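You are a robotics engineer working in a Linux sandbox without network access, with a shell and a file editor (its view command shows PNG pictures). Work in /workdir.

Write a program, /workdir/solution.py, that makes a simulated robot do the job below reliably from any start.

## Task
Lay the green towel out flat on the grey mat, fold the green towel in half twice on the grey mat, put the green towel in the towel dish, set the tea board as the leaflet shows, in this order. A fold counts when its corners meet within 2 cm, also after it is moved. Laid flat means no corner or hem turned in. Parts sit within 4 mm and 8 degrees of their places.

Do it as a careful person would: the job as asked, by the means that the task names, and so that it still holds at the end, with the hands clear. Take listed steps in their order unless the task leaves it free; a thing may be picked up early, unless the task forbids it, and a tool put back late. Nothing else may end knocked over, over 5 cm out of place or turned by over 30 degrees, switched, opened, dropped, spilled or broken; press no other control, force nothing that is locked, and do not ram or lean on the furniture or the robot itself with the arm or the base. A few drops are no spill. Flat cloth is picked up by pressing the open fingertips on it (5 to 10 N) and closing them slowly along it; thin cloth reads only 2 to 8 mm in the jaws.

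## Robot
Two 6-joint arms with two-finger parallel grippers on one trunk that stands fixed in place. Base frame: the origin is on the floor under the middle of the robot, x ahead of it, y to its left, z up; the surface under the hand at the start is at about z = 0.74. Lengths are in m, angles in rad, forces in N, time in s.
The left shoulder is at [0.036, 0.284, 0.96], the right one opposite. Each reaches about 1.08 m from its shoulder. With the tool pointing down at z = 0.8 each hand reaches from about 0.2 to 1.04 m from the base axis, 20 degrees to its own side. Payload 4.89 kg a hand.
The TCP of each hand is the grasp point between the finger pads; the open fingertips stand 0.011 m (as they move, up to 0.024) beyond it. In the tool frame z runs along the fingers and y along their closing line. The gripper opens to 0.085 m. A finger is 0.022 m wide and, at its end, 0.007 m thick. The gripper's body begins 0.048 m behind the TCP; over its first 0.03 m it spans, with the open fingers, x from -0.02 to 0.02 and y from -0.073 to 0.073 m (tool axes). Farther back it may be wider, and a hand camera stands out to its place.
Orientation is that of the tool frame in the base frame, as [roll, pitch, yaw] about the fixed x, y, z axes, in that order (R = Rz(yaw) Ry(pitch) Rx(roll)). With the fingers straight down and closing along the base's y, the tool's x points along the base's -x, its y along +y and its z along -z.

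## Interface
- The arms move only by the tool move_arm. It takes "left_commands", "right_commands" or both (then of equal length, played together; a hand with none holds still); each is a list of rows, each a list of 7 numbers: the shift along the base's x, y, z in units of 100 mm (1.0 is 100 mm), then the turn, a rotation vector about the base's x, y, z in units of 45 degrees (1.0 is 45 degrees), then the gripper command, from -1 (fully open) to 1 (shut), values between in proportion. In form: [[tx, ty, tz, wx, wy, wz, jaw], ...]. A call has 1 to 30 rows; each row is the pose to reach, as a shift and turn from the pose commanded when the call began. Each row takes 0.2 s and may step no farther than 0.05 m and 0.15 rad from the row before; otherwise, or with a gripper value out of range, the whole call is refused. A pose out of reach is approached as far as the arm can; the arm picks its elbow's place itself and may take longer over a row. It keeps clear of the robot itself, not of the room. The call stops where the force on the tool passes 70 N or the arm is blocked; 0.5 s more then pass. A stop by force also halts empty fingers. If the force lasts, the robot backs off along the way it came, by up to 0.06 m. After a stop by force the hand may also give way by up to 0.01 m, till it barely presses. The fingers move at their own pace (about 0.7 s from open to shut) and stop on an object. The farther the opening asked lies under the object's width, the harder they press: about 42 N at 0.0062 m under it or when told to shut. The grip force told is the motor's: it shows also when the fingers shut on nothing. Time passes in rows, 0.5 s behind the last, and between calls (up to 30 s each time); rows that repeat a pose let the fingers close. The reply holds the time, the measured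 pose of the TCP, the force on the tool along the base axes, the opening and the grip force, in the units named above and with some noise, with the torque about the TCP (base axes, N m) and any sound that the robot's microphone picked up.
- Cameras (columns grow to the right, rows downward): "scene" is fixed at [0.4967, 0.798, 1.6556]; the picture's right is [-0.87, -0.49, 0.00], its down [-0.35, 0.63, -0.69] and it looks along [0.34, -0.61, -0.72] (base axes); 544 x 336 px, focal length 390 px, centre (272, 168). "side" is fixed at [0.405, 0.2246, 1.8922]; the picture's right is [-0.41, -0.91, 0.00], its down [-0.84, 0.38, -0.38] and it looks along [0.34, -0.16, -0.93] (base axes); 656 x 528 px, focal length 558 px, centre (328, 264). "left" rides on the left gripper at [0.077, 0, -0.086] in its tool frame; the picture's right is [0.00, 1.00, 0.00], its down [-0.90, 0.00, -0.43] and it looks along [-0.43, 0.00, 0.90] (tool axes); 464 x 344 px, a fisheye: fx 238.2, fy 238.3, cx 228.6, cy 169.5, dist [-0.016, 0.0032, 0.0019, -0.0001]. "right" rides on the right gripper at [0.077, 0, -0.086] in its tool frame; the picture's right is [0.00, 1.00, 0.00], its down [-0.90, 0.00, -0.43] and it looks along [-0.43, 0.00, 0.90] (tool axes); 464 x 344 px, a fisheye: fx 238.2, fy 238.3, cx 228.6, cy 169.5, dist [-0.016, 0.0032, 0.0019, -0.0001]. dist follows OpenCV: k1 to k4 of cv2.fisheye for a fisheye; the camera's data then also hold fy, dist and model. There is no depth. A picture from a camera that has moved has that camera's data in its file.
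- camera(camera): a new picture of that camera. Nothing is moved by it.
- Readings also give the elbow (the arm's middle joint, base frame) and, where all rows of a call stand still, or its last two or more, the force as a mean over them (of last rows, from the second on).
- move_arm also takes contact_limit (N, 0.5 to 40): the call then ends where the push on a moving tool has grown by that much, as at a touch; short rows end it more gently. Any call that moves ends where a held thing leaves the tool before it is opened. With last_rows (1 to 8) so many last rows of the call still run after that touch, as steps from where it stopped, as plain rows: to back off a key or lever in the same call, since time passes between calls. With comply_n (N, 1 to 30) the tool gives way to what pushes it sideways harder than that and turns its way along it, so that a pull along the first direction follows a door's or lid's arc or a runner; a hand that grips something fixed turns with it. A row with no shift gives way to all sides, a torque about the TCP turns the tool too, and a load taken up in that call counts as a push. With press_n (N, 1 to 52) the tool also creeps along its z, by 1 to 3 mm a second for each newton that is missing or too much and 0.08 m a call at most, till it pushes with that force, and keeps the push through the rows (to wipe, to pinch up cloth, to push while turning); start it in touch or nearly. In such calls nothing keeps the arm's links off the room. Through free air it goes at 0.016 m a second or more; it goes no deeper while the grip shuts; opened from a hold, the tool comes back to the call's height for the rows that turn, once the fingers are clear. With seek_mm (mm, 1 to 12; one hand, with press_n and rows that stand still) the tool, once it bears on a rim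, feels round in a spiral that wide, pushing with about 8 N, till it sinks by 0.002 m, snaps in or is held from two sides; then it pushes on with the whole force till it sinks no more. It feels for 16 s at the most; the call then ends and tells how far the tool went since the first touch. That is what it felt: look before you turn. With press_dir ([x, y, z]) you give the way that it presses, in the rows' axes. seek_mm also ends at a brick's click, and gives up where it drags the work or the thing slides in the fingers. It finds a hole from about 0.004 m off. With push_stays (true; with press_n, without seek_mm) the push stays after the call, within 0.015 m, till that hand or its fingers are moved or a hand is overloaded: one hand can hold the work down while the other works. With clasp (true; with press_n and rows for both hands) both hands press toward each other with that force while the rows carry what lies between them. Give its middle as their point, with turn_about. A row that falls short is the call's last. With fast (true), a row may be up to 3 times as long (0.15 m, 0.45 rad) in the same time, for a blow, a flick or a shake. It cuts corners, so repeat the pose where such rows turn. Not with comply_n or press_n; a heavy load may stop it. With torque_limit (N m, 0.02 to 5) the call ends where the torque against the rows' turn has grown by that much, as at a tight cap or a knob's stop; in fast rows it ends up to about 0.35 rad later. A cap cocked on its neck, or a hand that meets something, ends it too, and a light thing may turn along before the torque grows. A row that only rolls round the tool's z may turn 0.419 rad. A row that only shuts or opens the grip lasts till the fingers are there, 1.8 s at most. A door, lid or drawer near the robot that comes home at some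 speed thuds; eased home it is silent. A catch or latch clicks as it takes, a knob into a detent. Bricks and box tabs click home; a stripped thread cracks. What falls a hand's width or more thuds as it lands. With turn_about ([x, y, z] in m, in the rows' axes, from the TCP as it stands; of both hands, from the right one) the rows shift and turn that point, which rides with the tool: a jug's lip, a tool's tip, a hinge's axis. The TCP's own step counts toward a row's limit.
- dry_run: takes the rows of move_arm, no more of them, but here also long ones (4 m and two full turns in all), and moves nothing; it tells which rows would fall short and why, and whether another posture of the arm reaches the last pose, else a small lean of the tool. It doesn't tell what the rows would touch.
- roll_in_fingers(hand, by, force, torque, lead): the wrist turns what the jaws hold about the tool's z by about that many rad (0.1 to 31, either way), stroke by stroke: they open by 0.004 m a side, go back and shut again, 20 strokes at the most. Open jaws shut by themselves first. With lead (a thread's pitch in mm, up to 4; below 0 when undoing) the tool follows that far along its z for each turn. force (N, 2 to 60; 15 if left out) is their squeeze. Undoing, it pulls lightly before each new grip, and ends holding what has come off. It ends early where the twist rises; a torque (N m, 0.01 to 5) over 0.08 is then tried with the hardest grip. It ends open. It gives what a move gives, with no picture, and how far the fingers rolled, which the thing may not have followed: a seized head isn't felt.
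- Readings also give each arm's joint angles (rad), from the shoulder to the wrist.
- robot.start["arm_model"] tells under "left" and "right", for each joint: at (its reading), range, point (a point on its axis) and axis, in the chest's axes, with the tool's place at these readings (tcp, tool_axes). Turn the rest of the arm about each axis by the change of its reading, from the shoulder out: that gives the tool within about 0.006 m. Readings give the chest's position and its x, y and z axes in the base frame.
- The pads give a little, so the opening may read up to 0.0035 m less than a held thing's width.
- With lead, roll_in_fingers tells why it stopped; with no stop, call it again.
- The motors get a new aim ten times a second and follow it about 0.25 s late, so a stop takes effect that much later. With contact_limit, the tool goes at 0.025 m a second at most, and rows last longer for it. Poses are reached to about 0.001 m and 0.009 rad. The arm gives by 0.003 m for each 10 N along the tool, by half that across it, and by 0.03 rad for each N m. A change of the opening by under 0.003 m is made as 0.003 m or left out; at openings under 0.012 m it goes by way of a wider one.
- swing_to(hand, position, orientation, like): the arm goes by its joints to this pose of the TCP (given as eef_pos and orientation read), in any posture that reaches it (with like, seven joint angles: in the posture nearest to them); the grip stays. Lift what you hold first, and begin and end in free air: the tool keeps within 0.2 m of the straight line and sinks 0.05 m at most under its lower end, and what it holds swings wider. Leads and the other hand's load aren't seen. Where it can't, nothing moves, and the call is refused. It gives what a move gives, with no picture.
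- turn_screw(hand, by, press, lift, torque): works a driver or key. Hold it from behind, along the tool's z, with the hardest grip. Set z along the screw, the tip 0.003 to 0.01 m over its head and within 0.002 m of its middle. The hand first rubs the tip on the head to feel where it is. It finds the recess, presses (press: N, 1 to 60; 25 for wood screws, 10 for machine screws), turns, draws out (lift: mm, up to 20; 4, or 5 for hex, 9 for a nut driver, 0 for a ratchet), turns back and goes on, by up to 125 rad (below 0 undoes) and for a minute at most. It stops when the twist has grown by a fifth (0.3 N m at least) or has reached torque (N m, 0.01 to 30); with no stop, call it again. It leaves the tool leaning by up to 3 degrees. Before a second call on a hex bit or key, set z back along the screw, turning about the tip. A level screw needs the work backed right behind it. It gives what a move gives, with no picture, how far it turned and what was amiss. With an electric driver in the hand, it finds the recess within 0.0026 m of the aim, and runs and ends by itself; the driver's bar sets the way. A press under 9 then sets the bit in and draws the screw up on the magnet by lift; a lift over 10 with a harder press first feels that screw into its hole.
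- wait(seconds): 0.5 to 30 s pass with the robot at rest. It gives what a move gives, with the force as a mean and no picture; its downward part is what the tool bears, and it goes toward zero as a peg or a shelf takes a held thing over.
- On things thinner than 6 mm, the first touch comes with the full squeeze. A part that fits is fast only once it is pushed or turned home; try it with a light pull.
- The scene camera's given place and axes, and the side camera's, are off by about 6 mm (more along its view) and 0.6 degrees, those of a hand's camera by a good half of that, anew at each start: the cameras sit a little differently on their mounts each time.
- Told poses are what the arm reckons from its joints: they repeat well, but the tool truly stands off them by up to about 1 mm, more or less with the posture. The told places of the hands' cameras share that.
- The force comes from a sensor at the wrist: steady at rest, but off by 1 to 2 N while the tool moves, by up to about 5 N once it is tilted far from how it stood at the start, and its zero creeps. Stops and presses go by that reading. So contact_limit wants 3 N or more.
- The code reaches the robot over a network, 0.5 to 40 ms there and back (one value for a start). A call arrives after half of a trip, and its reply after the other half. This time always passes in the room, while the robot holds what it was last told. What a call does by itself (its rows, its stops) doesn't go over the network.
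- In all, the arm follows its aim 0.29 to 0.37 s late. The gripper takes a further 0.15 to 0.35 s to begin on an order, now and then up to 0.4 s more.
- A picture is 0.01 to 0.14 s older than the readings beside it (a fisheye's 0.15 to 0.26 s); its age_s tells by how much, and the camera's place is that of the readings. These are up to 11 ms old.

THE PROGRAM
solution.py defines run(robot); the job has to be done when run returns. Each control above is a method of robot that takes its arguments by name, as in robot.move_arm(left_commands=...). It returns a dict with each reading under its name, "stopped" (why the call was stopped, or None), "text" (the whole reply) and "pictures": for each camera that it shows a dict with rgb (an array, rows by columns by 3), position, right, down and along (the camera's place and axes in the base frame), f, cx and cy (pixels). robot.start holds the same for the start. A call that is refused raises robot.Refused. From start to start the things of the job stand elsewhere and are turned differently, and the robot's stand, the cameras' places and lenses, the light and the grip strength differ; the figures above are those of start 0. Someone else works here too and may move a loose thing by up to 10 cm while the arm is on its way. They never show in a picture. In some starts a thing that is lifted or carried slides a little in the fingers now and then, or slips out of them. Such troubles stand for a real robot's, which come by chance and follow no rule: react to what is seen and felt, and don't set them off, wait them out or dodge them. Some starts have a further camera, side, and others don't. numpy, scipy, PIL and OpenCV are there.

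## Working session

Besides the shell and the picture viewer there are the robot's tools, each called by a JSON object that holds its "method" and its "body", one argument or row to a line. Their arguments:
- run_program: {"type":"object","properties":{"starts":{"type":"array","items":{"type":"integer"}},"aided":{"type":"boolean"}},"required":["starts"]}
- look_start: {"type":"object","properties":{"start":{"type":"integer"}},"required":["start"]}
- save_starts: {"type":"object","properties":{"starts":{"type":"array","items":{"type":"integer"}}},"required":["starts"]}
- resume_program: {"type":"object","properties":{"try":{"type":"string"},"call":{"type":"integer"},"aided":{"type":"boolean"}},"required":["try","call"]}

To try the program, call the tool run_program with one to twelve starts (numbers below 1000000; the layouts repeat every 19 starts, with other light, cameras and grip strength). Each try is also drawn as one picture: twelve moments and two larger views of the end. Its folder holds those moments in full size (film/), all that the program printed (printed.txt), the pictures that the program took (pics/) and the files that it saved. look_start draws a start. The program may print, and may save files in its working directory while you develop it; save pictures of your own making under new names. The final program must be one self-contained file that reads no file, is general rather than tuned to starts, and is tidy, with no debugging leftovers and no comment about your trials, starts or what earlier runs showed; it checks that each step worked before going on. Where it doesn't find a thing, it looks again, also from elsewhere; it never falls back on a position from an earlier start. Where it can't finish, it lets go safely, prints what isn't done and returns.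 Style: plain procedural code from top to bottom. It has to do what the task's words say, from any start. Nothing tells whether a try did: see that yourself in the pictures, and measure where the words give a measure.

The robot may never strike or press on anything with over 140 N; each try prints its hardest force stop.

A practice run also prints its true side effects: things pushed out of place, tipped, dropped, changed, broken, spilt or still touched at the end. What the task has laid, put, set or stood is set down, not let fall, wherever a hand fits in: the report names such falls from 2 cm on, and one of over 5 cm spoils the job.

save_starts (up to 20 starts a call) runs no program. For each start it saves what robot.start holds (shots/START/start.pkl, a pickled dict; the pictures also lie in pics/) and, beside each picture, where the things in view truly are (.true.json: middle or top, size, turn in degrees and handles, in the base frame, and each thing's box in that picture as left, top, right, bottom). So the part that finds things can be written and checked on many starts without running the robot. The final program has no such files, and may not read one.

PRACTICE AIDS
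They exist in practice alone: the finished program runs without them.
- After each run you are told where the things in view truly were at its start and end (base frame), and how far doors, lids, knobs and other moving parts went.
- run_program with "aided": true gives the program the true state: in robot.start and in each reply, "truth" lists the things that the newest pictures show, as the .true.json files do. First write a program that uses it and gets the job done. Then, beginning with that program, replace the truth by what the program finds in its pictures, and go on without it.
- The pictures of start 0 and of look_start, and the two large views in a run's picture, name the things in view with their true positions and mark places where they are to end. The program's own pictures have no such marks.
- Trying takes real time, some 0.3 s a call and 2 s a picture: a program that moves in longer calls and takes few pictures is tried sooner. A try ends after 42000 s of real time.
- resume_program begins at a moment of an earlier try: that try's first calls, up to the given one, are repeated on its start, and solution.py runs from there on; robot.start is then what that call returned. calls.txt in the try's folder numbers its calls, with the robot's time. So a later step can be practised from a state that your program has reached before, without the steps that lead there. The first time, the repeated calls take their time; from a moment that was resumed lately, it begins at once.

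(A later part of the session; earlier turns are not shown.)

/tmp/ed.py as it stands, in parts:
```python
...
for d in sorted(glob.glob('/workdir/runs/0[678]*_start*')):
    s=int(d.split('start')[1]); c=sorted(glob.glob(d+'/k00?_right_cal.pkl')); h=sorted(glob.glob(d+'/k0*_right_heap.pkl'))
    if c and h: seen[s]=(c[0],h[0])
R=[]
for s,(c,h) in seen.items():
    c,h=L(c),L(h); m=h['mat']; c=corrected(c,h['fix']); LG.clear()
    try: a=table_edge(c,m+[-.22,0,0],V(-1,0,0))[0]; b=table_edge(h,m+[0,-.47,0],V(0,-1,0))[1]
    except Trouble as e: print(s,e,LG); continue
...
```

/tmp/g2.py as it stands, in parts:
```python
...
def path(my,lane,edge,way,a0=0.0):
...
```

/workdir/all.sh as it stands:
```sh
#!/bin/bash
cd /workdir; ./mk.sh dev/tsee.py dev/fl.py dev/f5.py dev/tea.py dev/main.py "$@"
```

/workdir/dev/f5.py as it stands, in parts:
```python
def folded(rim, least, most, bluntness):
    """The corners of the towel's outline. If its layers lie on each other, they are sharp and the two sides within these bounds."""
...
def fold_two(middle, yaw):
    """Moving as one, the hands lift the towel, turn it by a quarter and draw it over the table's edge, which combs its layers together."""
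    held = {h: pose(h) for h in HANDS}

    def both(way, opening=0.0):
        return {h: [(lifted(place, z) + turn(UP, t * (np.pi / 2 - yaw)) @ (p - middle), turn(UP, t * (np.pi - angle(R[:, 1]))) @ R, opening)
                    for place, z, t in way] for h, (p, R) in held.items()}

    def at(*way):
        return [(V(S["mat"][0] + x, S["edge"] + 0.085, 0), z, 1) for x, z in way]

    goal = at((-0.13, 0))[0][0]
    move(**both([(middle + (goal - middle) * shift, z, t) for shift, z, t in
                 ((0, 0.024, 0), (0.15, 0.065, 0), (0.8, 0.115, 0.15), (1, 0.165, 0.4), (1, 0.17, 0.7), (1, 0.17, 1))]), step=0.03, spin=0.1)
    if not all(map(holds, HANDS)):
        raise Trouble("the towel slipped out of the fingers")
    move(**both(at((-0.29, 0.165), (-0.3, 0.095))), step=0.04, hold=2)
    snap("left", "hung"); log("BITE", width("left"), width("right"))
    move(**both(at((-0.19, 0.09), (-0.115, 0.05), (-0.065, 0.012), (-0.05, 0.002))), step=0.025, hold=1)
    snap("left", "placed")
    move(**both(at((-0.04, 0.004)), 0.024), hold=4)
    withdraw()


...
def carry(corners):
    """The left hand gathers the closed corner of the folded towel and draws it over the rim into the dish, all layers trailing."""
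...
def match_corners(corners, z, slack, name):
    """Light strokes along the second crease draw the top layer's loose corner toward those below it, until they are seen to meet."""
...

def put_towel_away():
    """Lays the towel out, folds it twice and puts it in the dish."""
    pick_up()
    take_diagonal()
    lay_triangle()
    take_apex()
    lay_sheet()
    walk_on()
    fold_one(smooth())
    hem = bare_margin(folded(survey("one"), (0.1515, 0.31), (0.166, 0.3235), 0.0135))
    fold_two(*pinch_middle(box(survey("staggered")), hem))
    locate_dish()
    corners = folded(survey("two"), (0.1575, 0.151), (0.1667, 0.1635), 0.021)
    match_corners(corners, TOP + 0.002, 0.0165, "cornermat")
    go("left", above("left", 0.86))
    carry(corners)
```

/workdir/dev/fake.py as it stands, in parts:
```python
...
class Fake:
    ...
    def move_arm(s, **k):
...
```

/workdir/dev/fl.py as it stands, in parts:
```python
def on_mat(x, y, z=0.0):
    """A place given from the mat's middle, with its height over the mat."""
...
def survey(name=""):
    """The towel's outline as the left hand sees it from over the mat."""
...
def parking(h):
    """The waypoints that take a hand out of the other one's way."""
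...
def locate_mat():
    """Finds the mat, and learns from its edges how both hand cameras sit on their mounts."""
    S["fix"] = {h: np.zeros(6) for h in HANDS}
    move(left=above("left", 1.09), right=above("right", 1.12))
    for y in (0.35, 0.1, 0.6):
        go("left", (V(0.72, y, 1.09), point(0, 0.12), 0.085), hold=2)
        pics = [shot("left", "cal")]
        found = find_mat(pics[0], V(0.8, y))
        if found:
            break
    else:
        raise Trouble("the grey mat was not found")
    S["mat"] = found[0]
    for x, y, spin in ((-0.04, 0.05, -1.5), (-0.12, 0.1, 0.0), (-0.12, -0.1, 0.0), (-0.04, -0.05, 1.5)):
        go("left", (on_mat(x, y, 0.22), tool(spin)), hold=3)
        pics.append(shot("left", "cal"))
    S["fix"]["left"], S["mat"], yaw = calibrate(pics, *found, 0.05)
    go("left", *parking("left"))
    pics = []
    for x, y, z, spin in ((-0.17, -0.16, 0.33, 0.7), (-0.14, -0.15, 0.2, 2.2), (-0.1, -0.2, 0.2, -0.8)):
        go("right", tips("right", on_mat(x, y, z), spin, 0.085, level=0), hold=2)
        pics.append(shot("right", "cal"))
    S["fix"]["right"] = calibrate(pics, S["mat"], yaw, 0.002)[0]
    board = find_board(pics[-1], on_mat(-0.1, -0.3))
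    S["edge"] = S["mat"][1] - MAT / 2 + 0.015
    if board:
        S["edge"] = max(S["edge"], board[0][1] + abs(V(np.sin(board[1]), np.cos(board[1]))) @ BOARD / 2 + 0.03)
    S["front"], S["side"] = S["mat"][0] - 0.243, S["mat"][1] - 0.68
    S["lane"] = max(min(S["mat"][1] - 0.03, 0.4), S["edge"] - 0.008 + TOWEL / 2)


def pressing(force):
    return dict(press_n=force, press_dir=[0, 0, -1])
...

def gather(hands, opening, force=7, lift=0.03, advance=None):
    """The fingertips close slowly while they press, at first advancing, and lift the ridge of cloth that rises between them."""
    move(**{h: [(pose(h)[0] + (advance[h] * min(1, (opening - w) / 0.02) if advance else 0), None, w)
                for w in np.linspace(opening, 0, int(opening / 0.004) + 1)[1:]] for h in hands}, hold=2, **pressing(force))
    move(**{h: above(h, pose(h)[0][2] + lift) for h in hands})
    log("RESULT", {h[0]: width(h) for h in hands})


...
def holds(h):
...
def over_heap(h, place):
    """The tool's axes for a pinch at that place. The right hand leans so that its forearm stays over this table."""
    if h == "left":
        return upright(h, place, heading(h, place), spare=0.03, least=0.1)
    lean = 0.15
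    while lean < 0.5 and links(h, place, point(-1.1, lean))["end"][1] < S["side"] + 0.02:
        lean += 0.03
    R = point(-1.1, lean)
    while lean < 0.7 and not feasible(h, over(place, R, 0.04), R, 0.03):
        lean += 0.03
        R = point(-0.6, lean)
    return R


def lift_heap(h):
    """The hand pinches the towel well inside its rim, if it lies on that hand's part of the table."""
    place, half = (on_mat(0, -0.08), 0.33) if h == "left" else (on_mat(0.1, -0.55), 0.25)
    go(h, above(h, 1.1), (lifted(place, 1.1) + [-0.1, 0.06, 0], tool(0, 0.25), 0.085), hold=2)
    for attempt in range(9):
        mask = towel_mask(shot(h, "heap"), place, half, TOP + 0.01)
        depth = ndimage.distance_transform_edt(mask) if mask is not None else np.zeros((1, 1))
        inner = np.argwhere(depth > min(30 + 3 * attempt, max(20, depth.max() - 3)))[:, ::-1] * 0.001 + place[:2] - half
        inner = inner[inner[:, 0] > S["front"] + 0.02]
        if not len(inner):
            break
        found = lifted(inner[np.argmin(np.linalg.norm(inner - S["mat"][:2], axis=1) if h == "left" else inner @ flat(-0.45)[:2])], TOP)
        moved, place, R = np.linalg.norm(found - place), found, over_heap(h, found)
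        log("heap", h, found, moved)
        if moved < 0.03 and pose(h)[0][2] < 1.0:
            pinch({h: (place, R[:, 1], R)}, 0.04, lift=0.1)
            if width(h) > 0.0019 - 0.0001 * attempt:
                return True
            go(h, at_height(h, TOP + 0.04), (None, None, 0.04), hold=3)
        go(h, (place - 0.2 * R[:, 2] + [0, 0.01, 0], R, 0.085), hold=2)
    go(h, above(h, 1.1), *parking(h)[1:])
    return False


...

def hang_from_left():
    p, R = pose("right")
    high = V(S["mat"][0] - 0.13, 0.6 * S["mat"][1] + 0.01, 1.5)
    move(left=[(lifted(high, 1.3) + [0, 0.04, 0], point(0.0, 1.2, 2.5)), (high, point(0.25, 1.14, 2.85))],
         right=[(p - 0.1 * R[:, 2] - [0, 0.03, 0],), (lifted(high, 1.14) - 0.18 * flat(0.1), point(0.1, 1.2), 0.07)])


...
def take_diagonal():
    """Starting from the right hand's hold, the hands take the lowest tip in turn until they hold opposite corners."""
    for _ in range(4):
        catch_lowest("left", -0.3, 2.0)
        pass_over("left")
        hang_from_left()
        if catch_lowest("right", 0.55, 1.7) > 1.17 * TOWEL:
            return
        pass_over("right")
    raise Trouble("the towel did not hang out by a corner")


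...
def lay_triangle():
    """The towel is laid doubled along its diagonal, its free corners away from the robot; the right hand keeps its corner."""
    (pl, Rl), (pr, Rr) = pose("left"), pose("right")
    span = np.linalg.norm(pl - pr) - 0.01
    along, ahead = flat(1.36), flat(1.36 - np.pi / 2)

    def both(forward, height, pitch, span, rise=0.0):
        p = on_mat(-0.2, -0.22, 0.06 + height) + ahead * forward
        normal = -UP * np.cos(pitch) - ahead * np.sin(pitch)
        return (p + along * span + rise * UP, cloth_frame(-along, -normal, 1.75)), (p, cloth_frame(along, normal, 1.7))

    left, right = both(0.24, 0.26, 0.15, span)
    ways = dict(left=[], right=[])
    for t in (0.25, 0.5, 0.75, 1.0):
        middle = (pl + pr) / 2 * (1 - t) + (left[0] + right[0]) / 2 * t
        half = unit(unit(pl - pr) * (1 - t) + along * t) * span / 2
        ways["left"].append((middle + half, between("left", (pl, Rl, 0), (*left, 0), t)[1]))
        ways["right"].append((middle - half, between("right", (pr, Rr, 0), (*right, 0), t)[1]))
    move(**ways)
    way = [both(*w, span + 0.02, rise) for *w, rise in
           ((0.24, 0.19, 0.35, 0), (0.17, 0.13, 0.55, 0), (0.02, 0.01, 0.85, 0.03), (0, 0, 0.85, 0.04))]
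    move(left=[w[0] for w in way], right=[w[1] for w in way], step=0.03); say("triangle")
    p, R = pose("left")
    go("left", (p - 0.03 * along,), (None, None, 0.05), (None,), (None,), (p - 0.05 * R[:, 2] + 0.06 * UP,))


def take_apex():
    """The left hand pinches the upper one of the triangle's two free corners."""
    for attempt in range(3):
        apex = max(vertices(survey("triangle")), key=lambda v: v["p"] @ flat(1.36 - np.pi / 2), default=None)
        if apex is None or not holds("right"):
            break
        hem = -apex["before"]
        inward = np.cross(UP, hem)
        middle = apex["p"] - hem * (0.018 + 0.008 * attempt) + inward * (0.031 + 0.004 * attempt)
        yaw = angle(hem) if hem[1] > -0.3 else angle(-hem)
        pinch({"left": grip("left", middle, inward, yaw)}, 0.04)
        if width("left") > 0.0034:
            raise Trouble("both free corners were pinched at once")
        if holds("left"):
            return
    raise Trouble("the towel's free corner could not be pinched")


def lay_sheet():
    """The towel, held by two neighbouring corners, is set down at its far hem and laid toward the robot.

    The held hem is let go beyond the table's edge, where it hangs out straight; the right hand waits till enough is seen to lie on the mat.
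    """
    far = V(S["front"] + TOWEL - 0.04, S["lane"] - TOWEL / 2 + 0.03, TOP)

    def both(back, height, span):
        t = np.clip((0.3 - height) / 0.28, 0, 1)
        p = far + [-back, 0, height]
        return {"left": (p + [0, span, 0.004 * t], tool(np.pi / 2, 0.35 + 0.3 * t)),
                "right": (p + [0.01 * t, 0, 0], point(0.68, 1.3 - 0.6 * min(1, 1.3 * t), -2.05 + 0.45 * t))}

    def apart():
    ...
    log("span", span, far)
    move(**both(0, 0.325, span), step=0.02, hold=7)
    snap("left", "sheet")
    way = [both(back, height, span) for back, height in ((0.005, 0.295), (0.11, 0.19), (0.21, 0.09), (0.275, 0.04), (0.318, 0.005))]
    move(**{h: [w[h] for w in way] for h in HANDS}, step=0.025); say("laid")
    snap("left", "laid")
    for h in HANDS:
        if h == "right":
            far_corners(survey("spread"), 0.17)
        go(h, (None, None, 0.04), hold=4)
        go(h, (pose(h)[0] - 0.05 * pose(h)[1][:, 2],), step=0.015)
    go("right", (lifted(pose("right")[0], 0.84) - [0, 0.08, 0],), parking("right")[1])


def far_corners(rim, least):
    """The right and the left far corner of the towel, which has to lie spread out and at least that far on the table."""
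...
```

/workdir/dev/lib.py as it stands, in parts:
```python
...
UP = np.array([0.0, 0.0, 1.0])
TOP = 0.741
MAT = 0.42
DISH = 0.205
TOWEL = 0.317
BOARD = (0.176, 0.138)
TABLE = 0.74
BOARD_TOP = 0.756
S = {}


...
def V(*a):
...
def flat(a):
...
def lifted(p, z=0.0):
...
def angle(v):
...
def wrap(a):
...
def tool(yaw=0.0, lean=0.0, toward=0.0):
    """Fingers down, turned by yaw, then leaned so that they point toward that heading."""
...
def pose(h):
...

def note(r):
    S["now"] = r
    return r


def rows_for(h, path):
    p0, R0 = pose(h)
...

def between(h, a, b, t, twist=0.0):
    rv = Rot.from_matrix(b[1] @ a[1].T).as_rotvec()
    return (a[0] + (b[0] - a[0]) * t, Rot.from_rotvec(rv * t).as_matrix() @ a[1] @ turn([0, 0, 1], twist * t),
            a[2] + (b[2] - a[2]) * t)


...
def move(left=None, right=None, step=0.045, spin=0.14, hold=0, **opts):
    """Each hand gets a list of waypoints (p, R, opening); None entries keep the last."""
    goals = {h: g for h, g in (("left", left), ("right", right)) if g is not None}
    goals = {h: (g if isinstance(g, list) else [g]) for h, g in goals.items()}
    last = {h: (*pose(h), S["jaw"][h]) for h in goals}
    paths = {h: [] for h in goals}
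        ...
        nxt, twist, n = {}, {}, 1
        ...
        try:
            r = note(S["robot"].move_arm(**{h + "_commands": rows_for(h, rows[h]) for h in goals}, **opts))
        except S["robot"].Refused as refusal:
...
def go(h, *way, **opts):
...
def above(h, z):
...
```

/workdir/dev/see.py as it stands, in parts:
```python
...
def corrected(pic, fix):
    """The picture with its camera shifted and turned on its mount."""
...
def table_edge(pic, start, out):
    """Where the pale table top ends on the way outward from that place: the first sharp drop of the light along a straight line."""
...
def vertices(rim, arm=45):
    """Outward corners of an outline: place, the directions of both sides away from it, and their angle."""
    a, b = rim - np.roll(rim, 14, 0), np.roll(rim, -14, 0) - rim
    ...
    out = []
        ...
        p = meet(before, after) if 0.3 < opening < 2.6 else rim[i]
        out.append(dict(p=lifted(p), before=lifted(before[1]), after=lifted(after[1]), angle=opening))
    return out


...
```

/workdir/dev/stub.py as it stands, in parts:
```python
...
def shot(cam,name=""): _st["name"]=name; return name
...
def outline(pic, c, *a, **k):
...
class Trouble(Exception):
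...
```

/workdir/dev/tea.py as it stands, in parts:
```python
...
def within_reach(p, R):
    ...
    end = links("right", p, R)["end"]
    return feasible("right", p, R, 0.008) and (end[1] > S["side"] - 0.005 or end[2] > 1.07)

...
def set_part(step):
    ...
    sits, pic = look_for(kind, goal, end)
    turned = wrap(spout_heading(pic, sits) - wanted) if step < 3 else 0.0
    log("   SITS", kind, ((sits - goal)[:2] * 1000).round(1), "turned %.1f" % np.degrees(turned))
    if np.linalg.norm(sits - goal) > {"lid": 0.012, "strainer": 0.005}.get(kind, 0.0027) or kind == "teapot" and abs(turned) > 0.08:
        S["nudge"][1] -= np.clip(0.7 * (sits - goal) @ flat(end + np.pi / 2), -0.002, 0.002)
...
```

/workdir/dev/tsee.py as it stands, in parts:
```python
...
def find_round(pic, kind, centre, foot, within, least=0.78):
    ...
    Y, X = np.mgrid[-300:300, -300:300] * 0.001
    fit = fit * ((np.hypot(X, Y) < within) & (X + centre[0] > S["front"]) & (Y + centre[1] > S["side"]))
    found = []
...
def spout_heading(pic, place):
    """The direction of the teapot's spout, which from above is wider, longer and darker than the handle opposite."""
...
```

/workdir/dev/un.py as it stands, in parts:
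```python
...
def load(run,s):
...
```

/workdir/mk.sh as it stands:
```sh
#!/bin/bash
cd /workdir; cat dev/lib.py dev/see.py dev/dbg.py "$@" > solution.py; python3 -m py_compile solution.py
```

```bash
cd /workdir && sed -i "s/k00?_right_cal/k004_left_cal/; s/c=corrected(c,h\['fix'\])/c=corrected(c,L(sorted(glob.glob(os.path.dirname(seen[s][0])+'\/k0[1-9]*_left_*.pkl'))[0])['fix'])/; s/if c and h:/if c and h and glob.glob(d+'\/k0[1-9]*_left_*.pkl'):/; s/m+\[-.22,0,0\]/m+[-.22,-.1,0]/" /tmp/ed.py && python3 /tmp/ed.py | head -7
```

```text
57
[[  3.    -18.     -0.      0.043   0.002   0.103]
 [  3.8   -17.     -0.      0.073   0.003   0.112]
 [  4.    -14.      0.      0.104   0.006   0.126]
 [  5.    -11.8     0.001   0.123   0.013   0.145]
 [  6.    -11.      0.002   0.132   0.016   0.15 ]]
[[104.      4.    -11.     -0.      0.105   0.005   0.128]
```

```bash
cd /workdir && python3 - <<'E'
def sub(f,a,b):
    s=open(f).read(); assert s.count(a)==1,(f,a,s.count(a)); open(f,'w').write(s.replace(a,b))
f='dev/fl.py'
sub(f,'''    """Finds the mat, and learns from its edges how both hand cameras sit on their mounts."""''','''    """Finds the mat and the table's edges, and learns from the mat's outline how both hand cameras sit on their mounts."""''')
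sub(f,'''    go("left", *parking("left"))
    pics = []''','''    S["front"] = table_edge(corrected(pics[-2], S["fix"]["left"]), on_mat(-MAT / 2 - 0.01, -0.1), V(-1, 0, 0))[0]
    go("left", *parking("left"))
    pics = []''')
sub(f,'''    S["front"], S["side"] = S["mat"][0] - 0.243, S["mat"][1] - 0.68
''','')
sub(f,'''S["edge"] - 0.008 + TOWEL / 2)
''','''S["edge"] - 0.008 + TOWEL / 2)
    go("right", above("right", 1.1), (on_mat(0, -0.49, 0.36), tool(0, 0.25), 0.085), hold=2)
    S["side"] = table_edge(shot("right", "side"), on_mat(0, -0.47), V(0, -1, 0))[1]
''')
sub(f,'S["side"] + 0.02:','S["side"] + 0.034:')
sub(f,'S["front"] + TOWEL - 0.04,','S["front"] + TOWEL - 0.044,')
sub(f,'inner[:, 0] > S["front"] + 0.02]','inner[:, 0] > S["front"] + 0.016]')
sub(f,'far_corners(survey("spread"), 0.17)','far_corners(survey("spread"), 0.166)')
sub('dev/tsee.py','(Y + centre[1] > S["side"]))','(Y + centre[1] > S["side"] + 0.01))')
f='dev/tea.py'
sub(f,'S["side"] - 0.005','S["side"] + 0.008')
sub(f,'''    for _ in range(4):
        stopped = go("right", (p - under * UP,), step=0.0015, contact_limit=3.5)["stopped"]''','''    for limit in (3.5, 4, 5, 6, 7, 8):
        stopped = go("right", (p - under * UP,), step=0.0015, contact_limit=limit)["stopped"]''')
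f='dev/f5.py'
sub(f,"    goal = at((-0.13, 0))[0][0]\n","    goal, brink = at((-0.13, 0))[0][0], S[\"front\"] - S[\"mat\"][0]\n")
sub(f,"at((-0.29, 0.165), (-0.3, 0.095))","at((brink - 0.051, 0.165), (brink - 0.061, 0.095))")
sub(f,"at((-0.19, 0.09),","at((brink + 0.049, 0.09),")
E
grep -h "lowered high" runs/089_start*/log.txt | awk '{print ($3>0.0025)?"high":"low"}' | sort | uniq -c; grep "lowered high" runs/089_start*/log.txt | awk '$4>0.0012 || $4<-0.0012' | grep -v start163 | cut -c10-140; grep -n -A3 -B3 "contact" runs/089_start163/calls.txt | sed -n '1,6p' | cut -c1-200; cat dev/stub.py | head -50
```

```text
     12 high
     75 low
start157/log.txt:   lowered high 0.0016 force [0.6 0.1 1.8] torque [ 0.1    0.133 -0.058] w 0.0407 27.3
start159/log.txt:   lowered high 0.0017 force [ 0.8 -0.1  1.4] torque [ 0.046  0.165 -0.057] w 0.0401 29.6
start159/log.txt:   lowered high 0.0013 force [0.4 0.6 0.4] torque [-0.089  0.061 -0.037] w 0.0141 28.1
start164/log.txt:   lowered high 0.0018 force [0.5 0.3 0.5] torque [-0.03   0.082 -0.038] w 0.0141 22.3
start166/log.txt:   lowered high 0.0018 force [0.3 0.3 0.5] torque [-0.051  0.028 -0.014] w 0.0136 22.8
import json as _j, glob as _g
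_st={"k":0}
_my=truth("grey mat",_fake.start)[0]["top"][1]
def shot(cam,name=""): _st["name"]=name; return name
def snap(*a): pass
def find_mat(p,c): return V(.81,_my,0),0.0
def find_dish(p,c): return V(.885,_my-.343,0),0.0
def find_board(p,c): return V(.67,.113 if which() in (1,4) else _my-.315,0),1.6
def calibrate(p,m,y,d): return np.zeros(6),m,y
def towel_mask(pic,c,half,z):
    t=truth("green towel",_fake.start)[0]["centre"] if not _st.get("again") else _st["again"]; X,Y=np.meshgrid(*[np.arange(-half,half,.001)]*2)
    return np.hypot(X+c[0]-t[0],Y+c[1]-t[1])<.07
def hanging_tip(pics,top):
    _st["k"]+=1
    return top-[0,0,(.3 if top[1]<_my-.2 and top[0]>.72 else .33 if _st["k"]<4 and _st.get("twice") else .42)]
_st["twice"]=True
def outline(pic, c, *a, **k):
    x,y=.77,_my-.01; way=1
    if pic=="dish" and not _st.get("again"):
        _st["again"]=[(.885,_my-.343),(.7,_my),(.85,_my+.1)][which()%3]; _st["w"]=-1; return None
    if pic=="triangle":
        A=V(0.60,_my-0.2); P=[A,A+0.3*flat(1.36-.78)[:2],A+.424*flat(1.36)[:2]]
    elif pic in ("walk","spread"):
        _st["w"]=_st.get("w",-1)+1; n=_st["w"]; y=S["lane"]; a=min(.938,.82+.05*((n+1)//2)); b=min(.9385,.821+.05*(n//2))
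        P=[V(.62,y-.158),V(a,y-.158),V(b,y+.158),V(.62,y+.158)]
    elif pic=="smooth":
        _st["s"]=n=_st.get("s",-1)+1; y=S["lane"]; P=[V(.62,y-.158),V(.936,y-.158),V(.936,y+.158),V(.62,y+.158)]
        if n<4: P[n:n+1]=[P[n]+.02*unit(P[n-1]-P[n]),P[n]+.02*unit(P[(n+1)%4]-P[n])]
        elif n<8: m=(P[n-4]+P[(n-3)%4])/2; P.insert(n-3,m+.022*unit(np.mean(P,0)-m))
    else:
        x0,x1,y0,y1={"dish":(.806,.964,_my-.422,_my-.264),"over":(.55,.81,y-.158,y+.158),"flat":(x-.158,x+.158,y-.158,y+.158),"one":(.607,.771,S["lane"]-.158,S["lane"]+.158),"two":(.615,.778,S["edge"]+.01,S["edge"]+.172)}[pic.replace("staggered","one")]
        P=[V(x0,y0),V(x1,y0),V(x1,y1),V(x0,y1)]
    n=len(P)
    return np.concatenate([np.linspace(P[i],P[(i+1)%n],int(np.linalg.norm(P[i]-P[(i+1)%n])*1000),endpoint=False) for i in range(n)])
def squeezes(h): return False
def width(h): return max(0.0032,S["now"][h+"_gripper_width"])
_T=Trouble
class Trouble(Exception):
    def __init__(s,*a):
        import traceback; print(a,[f.line[:60] for f in traceback.extract_stack()[2:-2]]); print(open('log.txt').read().split('\n')[-2][:300])
def hem_lines(*a):
    _st["h"]=_st.get("h",0)+1; return 0.0,0.01*(_st["h"]%3!=1)
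def set_board(): pass
def splay(p,c,z):
    _st["sp"]=_st.get("sp",0)+1; return c[3]-[0,.015,0],0.02 if _st["sp"]%2 else 0.01,0.003
```

```bash
cd /workdir && python3 - <<'E'
def sub(f,a,b):
    s=open(f).read(); assert s.count(a)==1,(f,a,s.count(a)); open(f,'w').write(s.replace(a,b))
f='dev/tea.py'
sub(f,'''    for limit in (3.5, 4, 5, 6, 7, 8):
        stopped = go("right", (p - under * UP,), step=0.0015, contact_limit=limit)["stopped"]''','''    for _ in range(4):
        stopped = go("right", (p - under * UP,), step=0.0015, contact_limit=3.5)["stopped"]''')
sub(f,'''    turned = wrap(spout_heading(pic, sits) - wanted) if step < 3 else 0.0
''','''    turned = wrap(spout_heading(pic, sits) - wanted) if kind == "teapot" else 0.0
    slack = {"teapot": 0.0019 + 0.0008 * S["nudge"].any(), "strainer": 0.005, "lid": 0.012, "cup": 0.0027}[kind]
''')
sub(f,'''> {"lid": 0.012, "strainer": 0.005}.get(kind, 0.0027) or kind == "teapot" and abs(turned) > 0.08:''','''> slack or abs(turned) > 0.08:''')
f='dev/f5.py'
sub(f,'''    corners = folded(survey("two"), (0.1575, 0.151), (0.1667, 0.1635), 0.021)
    match_corners(corners, TOP + 0.002, 0.0165, "cornermat")
    go("left", above("left", 0.86))
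    carry(corners)
''','''    carry(quartered())
''')
sub(f,'''def put_towel_away():''','''def quartered():
    """The corners of the towel that lies folded twice on the mat. It is wider than long if a hidden layer falls short."""
    corners = folded(survey("two"), (0.155, 0.15), (0.1672, 0.1645), 0.021)
    if np.linalg.norm(corners[3] - corners[0]) > np.linalg.norm(corners[1] - corners[0]) + 0.0012:
        raise Trouble("the layers of the folded towel have shifted")
    match_corners(corners, TOP + 0.002, 0.016, "cornermat")
    go("left", above("left", 0.86))
    return corners


def put_towel_away():''')
open('dev/stub.py','a').write('def table_edge(p,s,out): return V(.571,_my-.694,0)\n')
E
grep -h "true lid error\|SITS lid" runs/06[7-8]_start*/log.txt runs/07*_start*/log.txt | grep -B1 SITS | grep -v '^--' | paste - - | sed 's/ \+/ /g' | cut -c1-130 | head -40
```

```text
 true lid error [-1. -0.5] foot 0.81 tilt 0 yaw -96.0 	 SITS lid [-0.8 0.4] turned 105.1
 true lid error [ 2. -1.] foot 0.81 tilt 0 yaw -95.0 	 SITS lid [ 1.4 -0.1] turned 100.4
 true lid error [2.3 0.6] foot 0.81 tilt 0 yaw -91.0 	 SITS lid [2.6 1.1] turned 99.0
 true lid error [-7.5 -1.4] foot 0.81 tilt 0 yaw -94.0 	 SITS lid [-7.2 -1.3] turned -100.6
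 true lid error [ 0.1 -0.7] foot 0.81 tilt 0 yaw -93.0 	 SITS lid [0.1 0.3] turned 100.9
 true lid error [-1.5 0.1] foot 0.81 tilt 0 yaw -69.0 	 SITS lid [-1.9 -0.1] turned 99.9
 true lid error [0.6 2.4] foot 0.81 tilt 0 yaw -96.0 	 SITS lid [0.1 1.5] turned 102.7
 true lid error [0.5 2.2] foot 0.81 tilt 1 yaw -174.0 	 SITS lid [1.4 1.3] turned 82.3
 true lid error [-2.3 2.1] foot 0.81 tilt 0 yaw -94.0 	 SITS lid [-1.5 0.7] turned 105.1
 true lid error [1.2 0.6] foot 0.81 tilt 0 yaw -94.0 	 SITS lid [0.9 1.3] turned 105.7
 true lid error [-0.1 -0.1] foot 0.81 tilt 0 yaw 86.0 	 SITS lid [-0.4 0.7] turned 100.1
 true lid error [0.6 0. ] foot 0.81 tilt 0 yaw -86.0 	 SITS lid [ 1.3 -1.4] turned 102.7
 true lid error [0.2 1.7] foot 0.81 tilt 0 yaw -92.0 	 SITS lid [0.7 1.1] turned 102.0
 true lid error [0.1 2.8] foot 0.81 tilt 0 yaw -81.0 	 SITS lid [0.5 1.8] turned 105.1
 true lid error [-1.1 3. ] foot 0.81 tilt 0 yaw -88.0 	 SITS lid [-0.8 1.1] turned 103.2
 true lid error [-1. -1.4] foot 0.81 tilt 0 yaw -92.0 	 SITS lid [-0.5 -0.9] turned 104.1
 true lid error [-0.2 -0.6] foot 0.81 tilt 0 yaw -86.0 	 SITS lid [-0.5 -0.8] turned 103.1
 true lid error [-1.6 0.3] foot 0.81 tilt 0 yaw -90.0 	 SITS lid [-1. 1.] turned 104.2
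 true lid error [-0.2 0.4] foot 0.81 tilt 0 yaw -80.0 	 SITS lid [ 0.1 -0.4] turned 100.0
 true lid error [ 0.3 -0.3] foot 0.81 tilt 0 yaw -93.0 	 SITS lid [-0.3 1.5] turned 78.3
 true lid error [-1.7 1.1] foot 0.81 tilt 0 yaw -91.0 	 SITS lid [-1.5 0.7] turned 104.0
 true lid error [-0.7 2.9] foot 0.81 tilt 1 yaw -175.0 	 SITS lid [0.3 1.6] turned 79.5
 true lid error [-1.1 0.6] foot 0.81 tilt 0 yaw -95.0 	 SITS lid [-1.5 1.4] turned 100.7
 true lid error [-2. 0.6] foot 0.81 tilt 0 yaw -69.0 	 SITS lid [-2. 0.5] turned 101.4
 true lid error [-1.6 1.9] foot 0.81 tilt 0 yaw -97.0 	 SITS lid [-1.7 0.4] turned 100.4
 true lid error [0.2 1.8] foot 0.81 tilt 1 yaw -163.0 	 SITS lid [-1.5 3.5] turned 74.8
 true lid error [-1.1 0.3] foot 0.81 tilt 0 yaw -95.0 	 SITS lid [-1.9 -0.4] turned 104.4
 true lid error [-1.9 0.4] foot 0.81 tilt 0 yaw -94.0 	 SITS lid [-2.9 1.1] turned 101.5
 true lid error [-0.3 1.5] foot 0.81 tilt 0 yaw -101.0 	 SITS lid [-0.1 1.2] turned 96.0
 true lid error [-1.7 0. ] foot 0.81 tilt 0 yaw -88.0 	 SITS lid [-1.8 0.4] turned 101.6
 true lid error [-1.9 1.8] foot 0.81 tilt 0 yaw -80.0 	 SITS lid [-1.4 1.3] turned 106.9
 true lid error [1.3 1.9] foot 0.81 tilt 0 yaw -94.0 	 SITS lid [0.8 2.1] turned 76.9
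```

```bash
cd /workdir && python3 - <<'E'
def sub(f,a,b):
    s=open(f).read(); assert s.count(a)==1,(f,a,s.count(a)); open(f,'w').write(s.replace(a,b))
f='dev/fl.py'
sub(f,'''def gather(hands, opening, force=7, lift=0.03, advance=None):
    """The fingertips close slowly while they press, at first advancing, and lift the ridge of cloth that rises between them."""
    move(**{h: [(pose(h)[0] + (advance[h] * min(1, (opening - w) / 0.02) if advance else 0), None, w)
                for w in np.linspace(opening, 0, int(opening / 0.004) + 1)[1:]] for h in hands}, hold=2, **pressing(force))
''','''def gather(hands, opening, force=7, lift=0.03):
    """The fingertips close slowly while they press, and lift the ridge of cloth that rises between them."""
    closing = [(None, None, w) for w in np.linspace(opening, 0, int(opening / 0.004) + 1)[1:]]
    move(**dict.fromkeys(hands, closing), hold=2, **pressing(force))
''')
sub(f,'''def hang_from_left():
''','''def hang_from_left():
    """The left hand holds the towel high, and the right one gets ready under it."""
''')
sub(f,'''        apex = max(vertices(survey("triangle")), key=lambda v: v["p"] @ flat(1.36 - np.pi / 2), default=None)
        if apex is None or not holds("right"):
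            break
        hem = -apex["before"]
        inward = np.cross(UP, hem)
        middle = apex["p"] - hem''','''        apex, hem = max(vertices(survey("triangle")), key=lambda v: v[0] @ flat(DIAGONAL - np.pi / 2), default=(None, None))
        if apex is None or not holds("right"):
            break
        inward = np.cross(UP, hem)
        middle = apex - hem''')
sub(f,"flat(1.36), flat(1.36 - np.pi / 2)","flat(DIAGONAL), flat(DIAGONAL - np.pi / 2)")
f='dev/see.py'
sub(f,'"""Outward corners of an outline: place, the directions of both sides away from it, and their angle."""','"""Outward corners of an outline, each with the direction of the side that leads to it."""')
sub(f,"out.append(dict(p=lifted(p), before=lifted(before[1]), after=lifted(after[1]), angle=opening))","out.append((lifted(p), -lifted(before[1])))")
f='dev/lib.py'
sub(f,'''TOP = 0.741
MAT = 0.42
DISH = 0.205
TOWEL = 0.317
BOARD = (0.176, 0.138)
TABLE = 0.74
BOARD_TOP = 0.756
S = {}
''','''# The heights of the table, the mat and the tea board.
TABLE, TOP, BOARD_TOP = 0.74, 0.741, 0.756
# The sides of the things.
MAT, DISH, TOWEL, BOARD = 0.42, 0.205, 0.317, (0.176, 0.138)
# The heading along which both hands can hold the towel's diagonal.
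DIAGONAL = 1.36
# The robot, its last readings and all that has been found so far.
S = {}
''')
sub(f,'''def note(r):
    S["now"] = r
    return r


''','')
sub(f,'''r = note(S["robot"].move_arm(**{h + "_commands": rows_for(h, rows[h]) for h in goals}, **opts))''','''r = S["now"] = S["robot"].move_arm(**{h + "_commands": rows_for(h, rows[h]) for h in goals}, **opts)''')
sub(f,'''    """Each hand gets a list of waypoints (p, R, opening); None entries keep the last."""''','''    """Moves the hands together through their waypoints (place, axes, opening); a part that is None or left out stays as it was."""''')
f='dev/tea.py'
sub(f,'''    slack = {"teapot"''','''    # The strainer and the lid are centred by what they sit in; their height has shown that they went in.
    slack = {"teapot"''')
E
sed -i 's/def between(h, a/def between(a/; s/between(h, /between(/g; s/between("left", /between(/; s/between("right", /between(/' dev/lib.py dev/fl.py; grep -n "between(\|note(" dev/{lib,see,tsee,fl,f5,tea,main,dbg,stub,fake}.py | cut -c1-150; ./all.sh && timeout 500 python3 dev/fake.py 1 6 7 9 2>&1 | grep -E "ok|Error|attempt|Trace" | cut -c1-200; python3 dev/strip.py; python3 -m pyflakes solution.py 2>&1 | head
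```

```text
dev/lib.py:78:def between(a, b, t, twist=0.0):
dev/lib.py:86:    rolls = [links(h, *between(a, b, t)[:2])["roll"] for t in np.linspace(0, 1, 9)]
dev/lib.py:102:            turned = between(last[h], nxt[h], 0.01, twist[h])[1] @ last[h][1].T
dev/lib.py:106:            paths[h] += [between(last[h], nxt[h], t, twist[h]) for t in np.arange(1, n + 1) / n]
dev/fl.py:290:        ways["left"].append((middle + half, between((pl, Rl, 0), (*left, 0), t)[1]))
dev/fl.py:291:        ways["right"].append((middle - half, between((pr, Rr, 0), (*right, 0), t)[1]))
1 TypeError("string indices must be integers, not 'str'") ['persist(locate_mat, None, 3)', 'return job(*args)', 'S["front"] = table_edge(corrected(pics[-2], S["fix"]["left"]), on_mat(']
Traceback (most recent call last):
TypeError: string indices must be integers, not 'str'
Traceback (most recent call last):
FileNotFoundError: [Errno 2] No such file or directory: 'log.txt'
unused: [] leftover: [] 1578 lines
python3.13: No module named pyflakes
```

```bash
cd /workdir && echo 'def corrected(p,f): return p' >> dev/stub.py; ./all.sh && timeout 500 python3 dev/fake.py 1 6 7 9 2>&1 | grep -E "ok|Error|attempt|Trace" | cut -c1-200; python3 dev/strip.py; cp solution.py dev/old/sol090.py; cat > /tmp/t1.py <<'E'
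import pickle,glob,importlib.util,numpy as np
def mod(f):
    sp=importlib.util.spec_from_file_location('m',f); m=importlib.util.module_from_spec(sp); sp.loader.exec_module(m); return m
N=mod('/workdir/solution.py'); O=mod('/workdir/dev/old/sol080.py')
for f in glob.glob('/workdir/runs/089_start15[5-7]/k*triangle.pkl'):
    p=pickle.load(open(f,'rb')); rim=N.outline(p,p['mat'])
    a=max(N.vertices(rim),key=lambda v:v[0]@N.flat(N.DIAGONAL-np.pi/2)); b=max(O.vertices(rim),key=lambda v:v['p']@N.flat(1.36-np.pi/2)); print(a[0]-b['p'],a[1]+b['before'])
d='/workdir/runs/089_start155/'; fix=p['fix']; p=pickle.load(open(glob.glob(d+'k*triangle.pkl')[0],'rb')); N.S['mat']=p['mat']
print(N.table_edge(N.corrected(pickle.load(open(d+'k004_left_cal.pkl','rb')),p['fix']),N.on_mat(-.22,-.1),N.V(-1,0,0)),N.table_edge(pickle.load(open(d+'k009_right_heap.pkl','rb')),N.on_mat(0,-.47),N.V(0,-1,0)))
E
python3 /tmp/t1.py; rm -rf __pycache__; df -h /workdir | tail -1
```

```text
put_towel_away, attempt 1: the towel is not where it was laid
1 ok 863 gap [0.046, 212.0, 0.0, 4.0] spare {'left': [0.007, 244.0], 'right': [0.007, 24.0]}
put_towel_away, attempt 1: the towel is not where it was laid
6 ok 862 gap [0.03, 45.0, 5.0, 3.0] spare {'left': [0.008, 263.0], 'right': [0.017, 11.0]}
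put_towel_away, attempt 1: the towel is not where it was laid
7 ok 861 gap [0.053, 241.0, 0.0, 7.0] spare {'left': [0.007, 243.0], 'right': [0.001, 13.0]}
put_towel_away, attempt 1: the towel is not where it was laid
9 ok 861 gap [0.047, 212.0, 0.0, 4.0] spare {'left': [0.006, 244.0], 'right': [0.005, 24.0]}
unused: [] leftover: [] 1578 lines
[0. 0. 0.] [0. 0. 0.]
[0. 0. 0.] [0. 0. 0.]
[0. 0. 0.] [0. 0. 0.]
[0.57154264 0.270815   0.741     ] [ 0.81054264 -0.324185    0.741     ]
/dev/vda        252G   11G   71G  14% /
```

```bash
cd /workdir && cat dev/fake.py | cut -c1-220; nproc
```

```text
"""Kinematic stand-in for the robot: runs solution.py offline to catch errors in paths."""
import sys, pickle, json, glob, os, numpy as np
from scipy.spatial.transform import Rotation as Rot
def segd(a,b,c,d):
    t=np.linspace(0,1,9)[:,None]; return np.linalg.norm((a+(b-a)*t)[:,None]-(c+(d-c)*t)[None],axis=-1).min()
class Fake:
    class Refused(Exception): pass
    def __init__(s, i, g, t0=None):
        s.start = pickle.load(open(f'/workdir/shots/{i}/start.pkl','rb')); s.g=g
        th={}
        for f in glob.glob(f'/workdir/shots/{i}/pics/*.true.json'):
            for t in json.load(open(f))['things']: th[(t['name'],str(t.get('centre',t.get('top'))))]=t
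        s.start['truth']=list(th.values()); s.now=dict(s.start); s.held=None; s.gap=(9,); s.spare={'left':(9,),'right':(9,)}; s.n=0
    def caps(s,h,p,R):
        k=s.g['links'](h,p,R); b=np.array([.06,.42 if h=='left' else -.42,.96]); m=k['end']+k['across']*.134
        s.spare[h]=min(s.spare[h],(round(k['spare'],3),s.n))
        o=k['across']*.138
        return [(b+o,k['elbow']+o,.06),(k['elbow']+o,k['elbow'],.06),(k['elbow'],k['end'],.05),(k['end'],m,.05),(m,k['wrist'],.05),(k['wrist'],p-.06*R[:,2],.045),(p-.06*R[:,2],p,.012),(p-.055*R[:,2]-.05*R[:,1],p-.055*R[:
    def move_arm(s, **k):
        n=dict(s.now); s.n+=1; P={}
        N=len(k.get('left_commands') or k.get('right_commands'))
        for h in ('left','right'):
            rows=k.get(h+'_commands'); p0=np.array(n[h+'_eef_pos']); R0=Rot.from_euler('xyz',n[h+'_orientation'])
            P[h]=[(p0,R0.as_matrix())]*N
            if rows:
                a=np.array([[0]*7]+rows,float); f=3 if k.get('fast') else 1
                assert len(rows)<=30 and np.linalg.norm(np.diff(a[:,:3],axis=0),axis=1).max()<=0.5*f
                P[h]=[(p0+r[:3]*.1,(Rot.from_rotvec(r[3:6]*np.pi/4)*R0).as_matrix()) for r in a[1:]]
                n[h+'_eef_pos']=P[h][-1][0].round(4).tolist()
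                n[h+'_orientation']=Rot.from_matrix(P[h][-1][1]).as_euler('xyz').tolist()
                n[h+'_gripper_width']=max(0.0015,(1-a[-1,6])*.0425); n['time_s']=s.now['time_s']+.2*len(rows)+.5
                if a[-1,6]>.9 and s.now[h+'_gripper_width']>0.01: s.held=h
        for l,r in zip(P['left'],P['right']):
            A,B=s.caps('left',*l),s.caps('right',*r)
            s.gap=min(s.gap,min((round(segd(a[0],a[1],b[0],b[1])-a[2]-b[2]+0.02*(i>=5 and j>=3),3),s.n,i,j) for i,a in enumerate(A) for j,b in enumerate(B)))
        if s.gap[0]<0.03 and s.gap[1]==s.n:
            import traceback; key=tuple(f.name for f in traceback.extract_stack()[3:-2])[:3]
            if key not in s.__dict__.setdefault('told',set()): s.told.add(key); print('   gap',float(s.gap[0]),s.gap[1:],key,np.round(l[0],3),np.round(r[0],3))
        if s.gap[0]<0.03: s.gap=(9,)
        if s.held:
            p=np.array(n[s.held+'_eef_pos'])
            for t in n['truth']:
                if t['name']=='green towel': t['own_corners']=(np.array([[0,0,-(.41 if p[2]>1.35 else .16)],[.05,0,-.15],[0,.05,-.1],[0,0,0]])+p).tolist()
        s.now=n; return n
    def camera(s, camera): return s.now
    def wait(s, seconds): return s.now
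if __name__=='__main__':
    os.makedirs('/tmp/fake',exist_ok=True); os.chdir('/tmp/fake')
    for i in map(int,sys.argv[1:]):
        if os.path.exists('log.txt'): os.remove('log.txt')
        g={}; exec(compile(open('/workdir/solution.py').read(),'solution.py','exec'),g); r=Fake(i,g); g['_fake']=r
        if os.path.exists('/workdir/dev/stub.py'): exec(open('/workdir/dev/stub.py').read(),g)
        try: g['run'](r); print(i,'ok',round(r.now['time_s']),'gap',[float(x) for x in r.gap],'spare',{h:[float(x) for x in v] for h,v in r.spare.items()})
        except Exception as e:
            import traceback; print(i,repr(e),[f.line[:70] for f in traceback.extract_tb(e.__traceback__)[1:4]]); print(open('log.txt').read().split('\n')[-2][:300])
2
```

```bash
cd /workdir && ./all.sh && cp solution.py /tmp/dbgsol.py && python3 dev/strip.py && cat > /tmp/mc.py <<'E'
import sys,os,io,contextlib,traceback,numpy as np
sys.path.insert(0,'/workdir/dev'); import fake
rng=np.random.default_rng(int(sys.argv[1])); os.makedirs('/tmp/fk'+sys.argv[1],exist_ok=True); os.chdir('/tmp/fk'+sys.argv[1])
W={}
class F(fake.Fake):
    def caps(s,h,p,R):
        k=s.g['links'](h,p,R)
        if k['spare']<.0035 or abs(k['roll'])>3 or k['bend']>3.09:
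            key=(h,)+tuple(f.name for f in traceback.extract_stack()[2:-2] if f.name not in('persist','go','move','put_towel_away'))
            W[key]=min(W.get(key,(9,)),(round(float(k['spare']),4),round(float(k['roll']),2),round(float(k['bend']),2),s.i))
        return [(p,p+(9 if h=='left' else -9),-1)]
for i in map(int,sys.argv[2:]):
    open('log.txt','w').write('\n\n'); g={}; exec(compile(open('/tmp/dbgsol.py').read(),'s','exec'),g); r=F(i,g); r.i=i; g['_fake']=r
    exec(open('/workdir/dev/stub.py').read(),g); my=g['_my']; e=rng.uniform(-1,1,6)
    g['find_mat']=lambda p,c:(np.array([.81+.003*e[0],my+.003*e[1],0]),0.0); g['table_edge']=lambda *a:np.array([.571+.003*e[0]+.002*e[2],my-.694+.005*e[3],0])
    g['find_dish']=lambda p,c:(np.array([.885+.006*e[4],my-.343+.006*e[5],0]),0.03*e[3])
    o=io.StringIO()
    with contextlib.redirect_stdout(o): g['run'](r)
    if o.getvalue().count('attempt')!=1: print(i,o.getvalue()[:900])
for k,v in W.items(): print(k,v)
E
(timeout 560 python3 /tmp/mc.py 1 7 12 7 12 9 17 1 4 6 8 16 0 7 12 > /tmp/m1.txt 2>&1 &  timeout 560 python3 /tmp/mc.py 2 12 7 17 2 3 5 10 11 13 14 15 18 6 8 > /tmp/m2.txt 2>&1; wait); cat /tmp/m1.txt /tmp/m2.txt
```

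```text
unused: [] leftover: [] 1578 lines
('right', 'pick_up', '<genexpr>', 'lift_heap') (0.0003, -1.47, -0.19, 12)
('right', 'pick_up', '<genexpr>', 'lift_heap') (0.0007, -1.48, -0.17, 7)
```

```bash
cd /workdir && cat > /tmp/mc2.py <<'E'
import sys,os,io,contextlib,traceback,numpy as np
sys.path.insert(0,'/workdir/dev'); import fake
os.makedirs('/tmp/fk3',exist_ok=True); os.chdir('/tmp/fk3')
class F(fake.Fake):
    def caps(s,h,p,R):
        s.m=min(s.m,s.g['links'](h,p,R)['spare']); return [(p,p+(9 if h=='left' else -9),-1)]
for i in (7,9,0,6):
  print(i)
  for dx in (.05,0,-.05,-.1):
    row=''
    for dy in (.1,.05,0,-.05):
        open('log.txt','w').write('\n\n'); g={}; exec(compile(open('/tmp/dbgsol.py').read(),'s','exec'),g); r=F(i,g); r.m=9; g['_fake']=r
        exec(open('/workdir/dev/stub.py').read(),g); my=g['_my']; g['_st']['again']=(.935+dx,my-.58+dy)
        with contextlib.redirect_stdout(io.StringIO()):
            g['begin'](r); g['locate_mat']()
            try: g['pick_up'](); row+='%10.4f '%r.m
            except Exception as e: row+=' '+'/'.join('%s:%d'%(f.name,f.lineno) for f in traceback.extract_tb(e.__traceback__)[3:-1] if f.name!='go')
    print(dx,row)
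E
python3 /tmp/mc2.py; grep -h "^heap right" runs/08[5-9]_start*/log.txt | tr -d '[]' | awk '$NF>0.03 && $NF<0.2{print $NF}' | sort -n | tail -8
```

```text
7
0.05    -0.0004     0.0072     0.0072     0.0072 
0     0.0051     0.0072     0.0016     0.0072 
-0.05     0.0059     0.0057     0.0072     0.0072 
-0.1     0.0072     0.0072     0.0072     0.0072 
9
0.05     0.0058     0.0058     0.0058     0.0058 
0     0.0058     0.0058     0.0058     0.0058 
-0.05     0.0058     0.0058     0.0058     0.0058 
-0.1     0.0058     0.0058     0.0058     0.0058 
0
0.05     0.0077     0.0052     0.0061     0.0079 
0     0.0073     0.0052     0.0079     0.0079 
-0.05     0.0079     0.0079     0.0079     0.0079 
-0.1     0.0079     0.0079     0.0079     0.0079 
6
0.05     0.0077     0.0066     0.0062     0.0170 
0     0.0054     0.0144     0.0170     0.0170 
-0.05     0.0170     0.0170     0.0170     0.0170 
-0.1     0.0170     0.0170     0.0170     0.0170 
0.06403124237432843
0.06500000000000006
0.0651229606206597
0.06603029607687677
0.06702984409947552
0.06767569726275449
0.06870953354520759
0.06964194138592066
```

```bash
cd /workdir && sed -i 's/place - 0.2 \* R\[:, 2\] + \[0, 0.01, 0\]/place - 0.2 * R[:, 2] + [-0.012, 0.01, 0]/' dev/fl.py && ./all.sh && cp solution.py /tmp/dbgsol.py && python3 /tmp/mc2.py | head -5; python3 dev/strip.py; cp solution.py dev/old/sol090.py
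```

```text
7
0.05    -0.0004     0.0072     0.0072     0.0072 
0     0.0051     0.0072     0.0072     0.0072 
-0.05     0.0059     0.0057     0.0072     0.0072 
-0.1     0.0072     0.0072     0.0072     0.0072 
unused: [] leftover: [] 1578 lines
```

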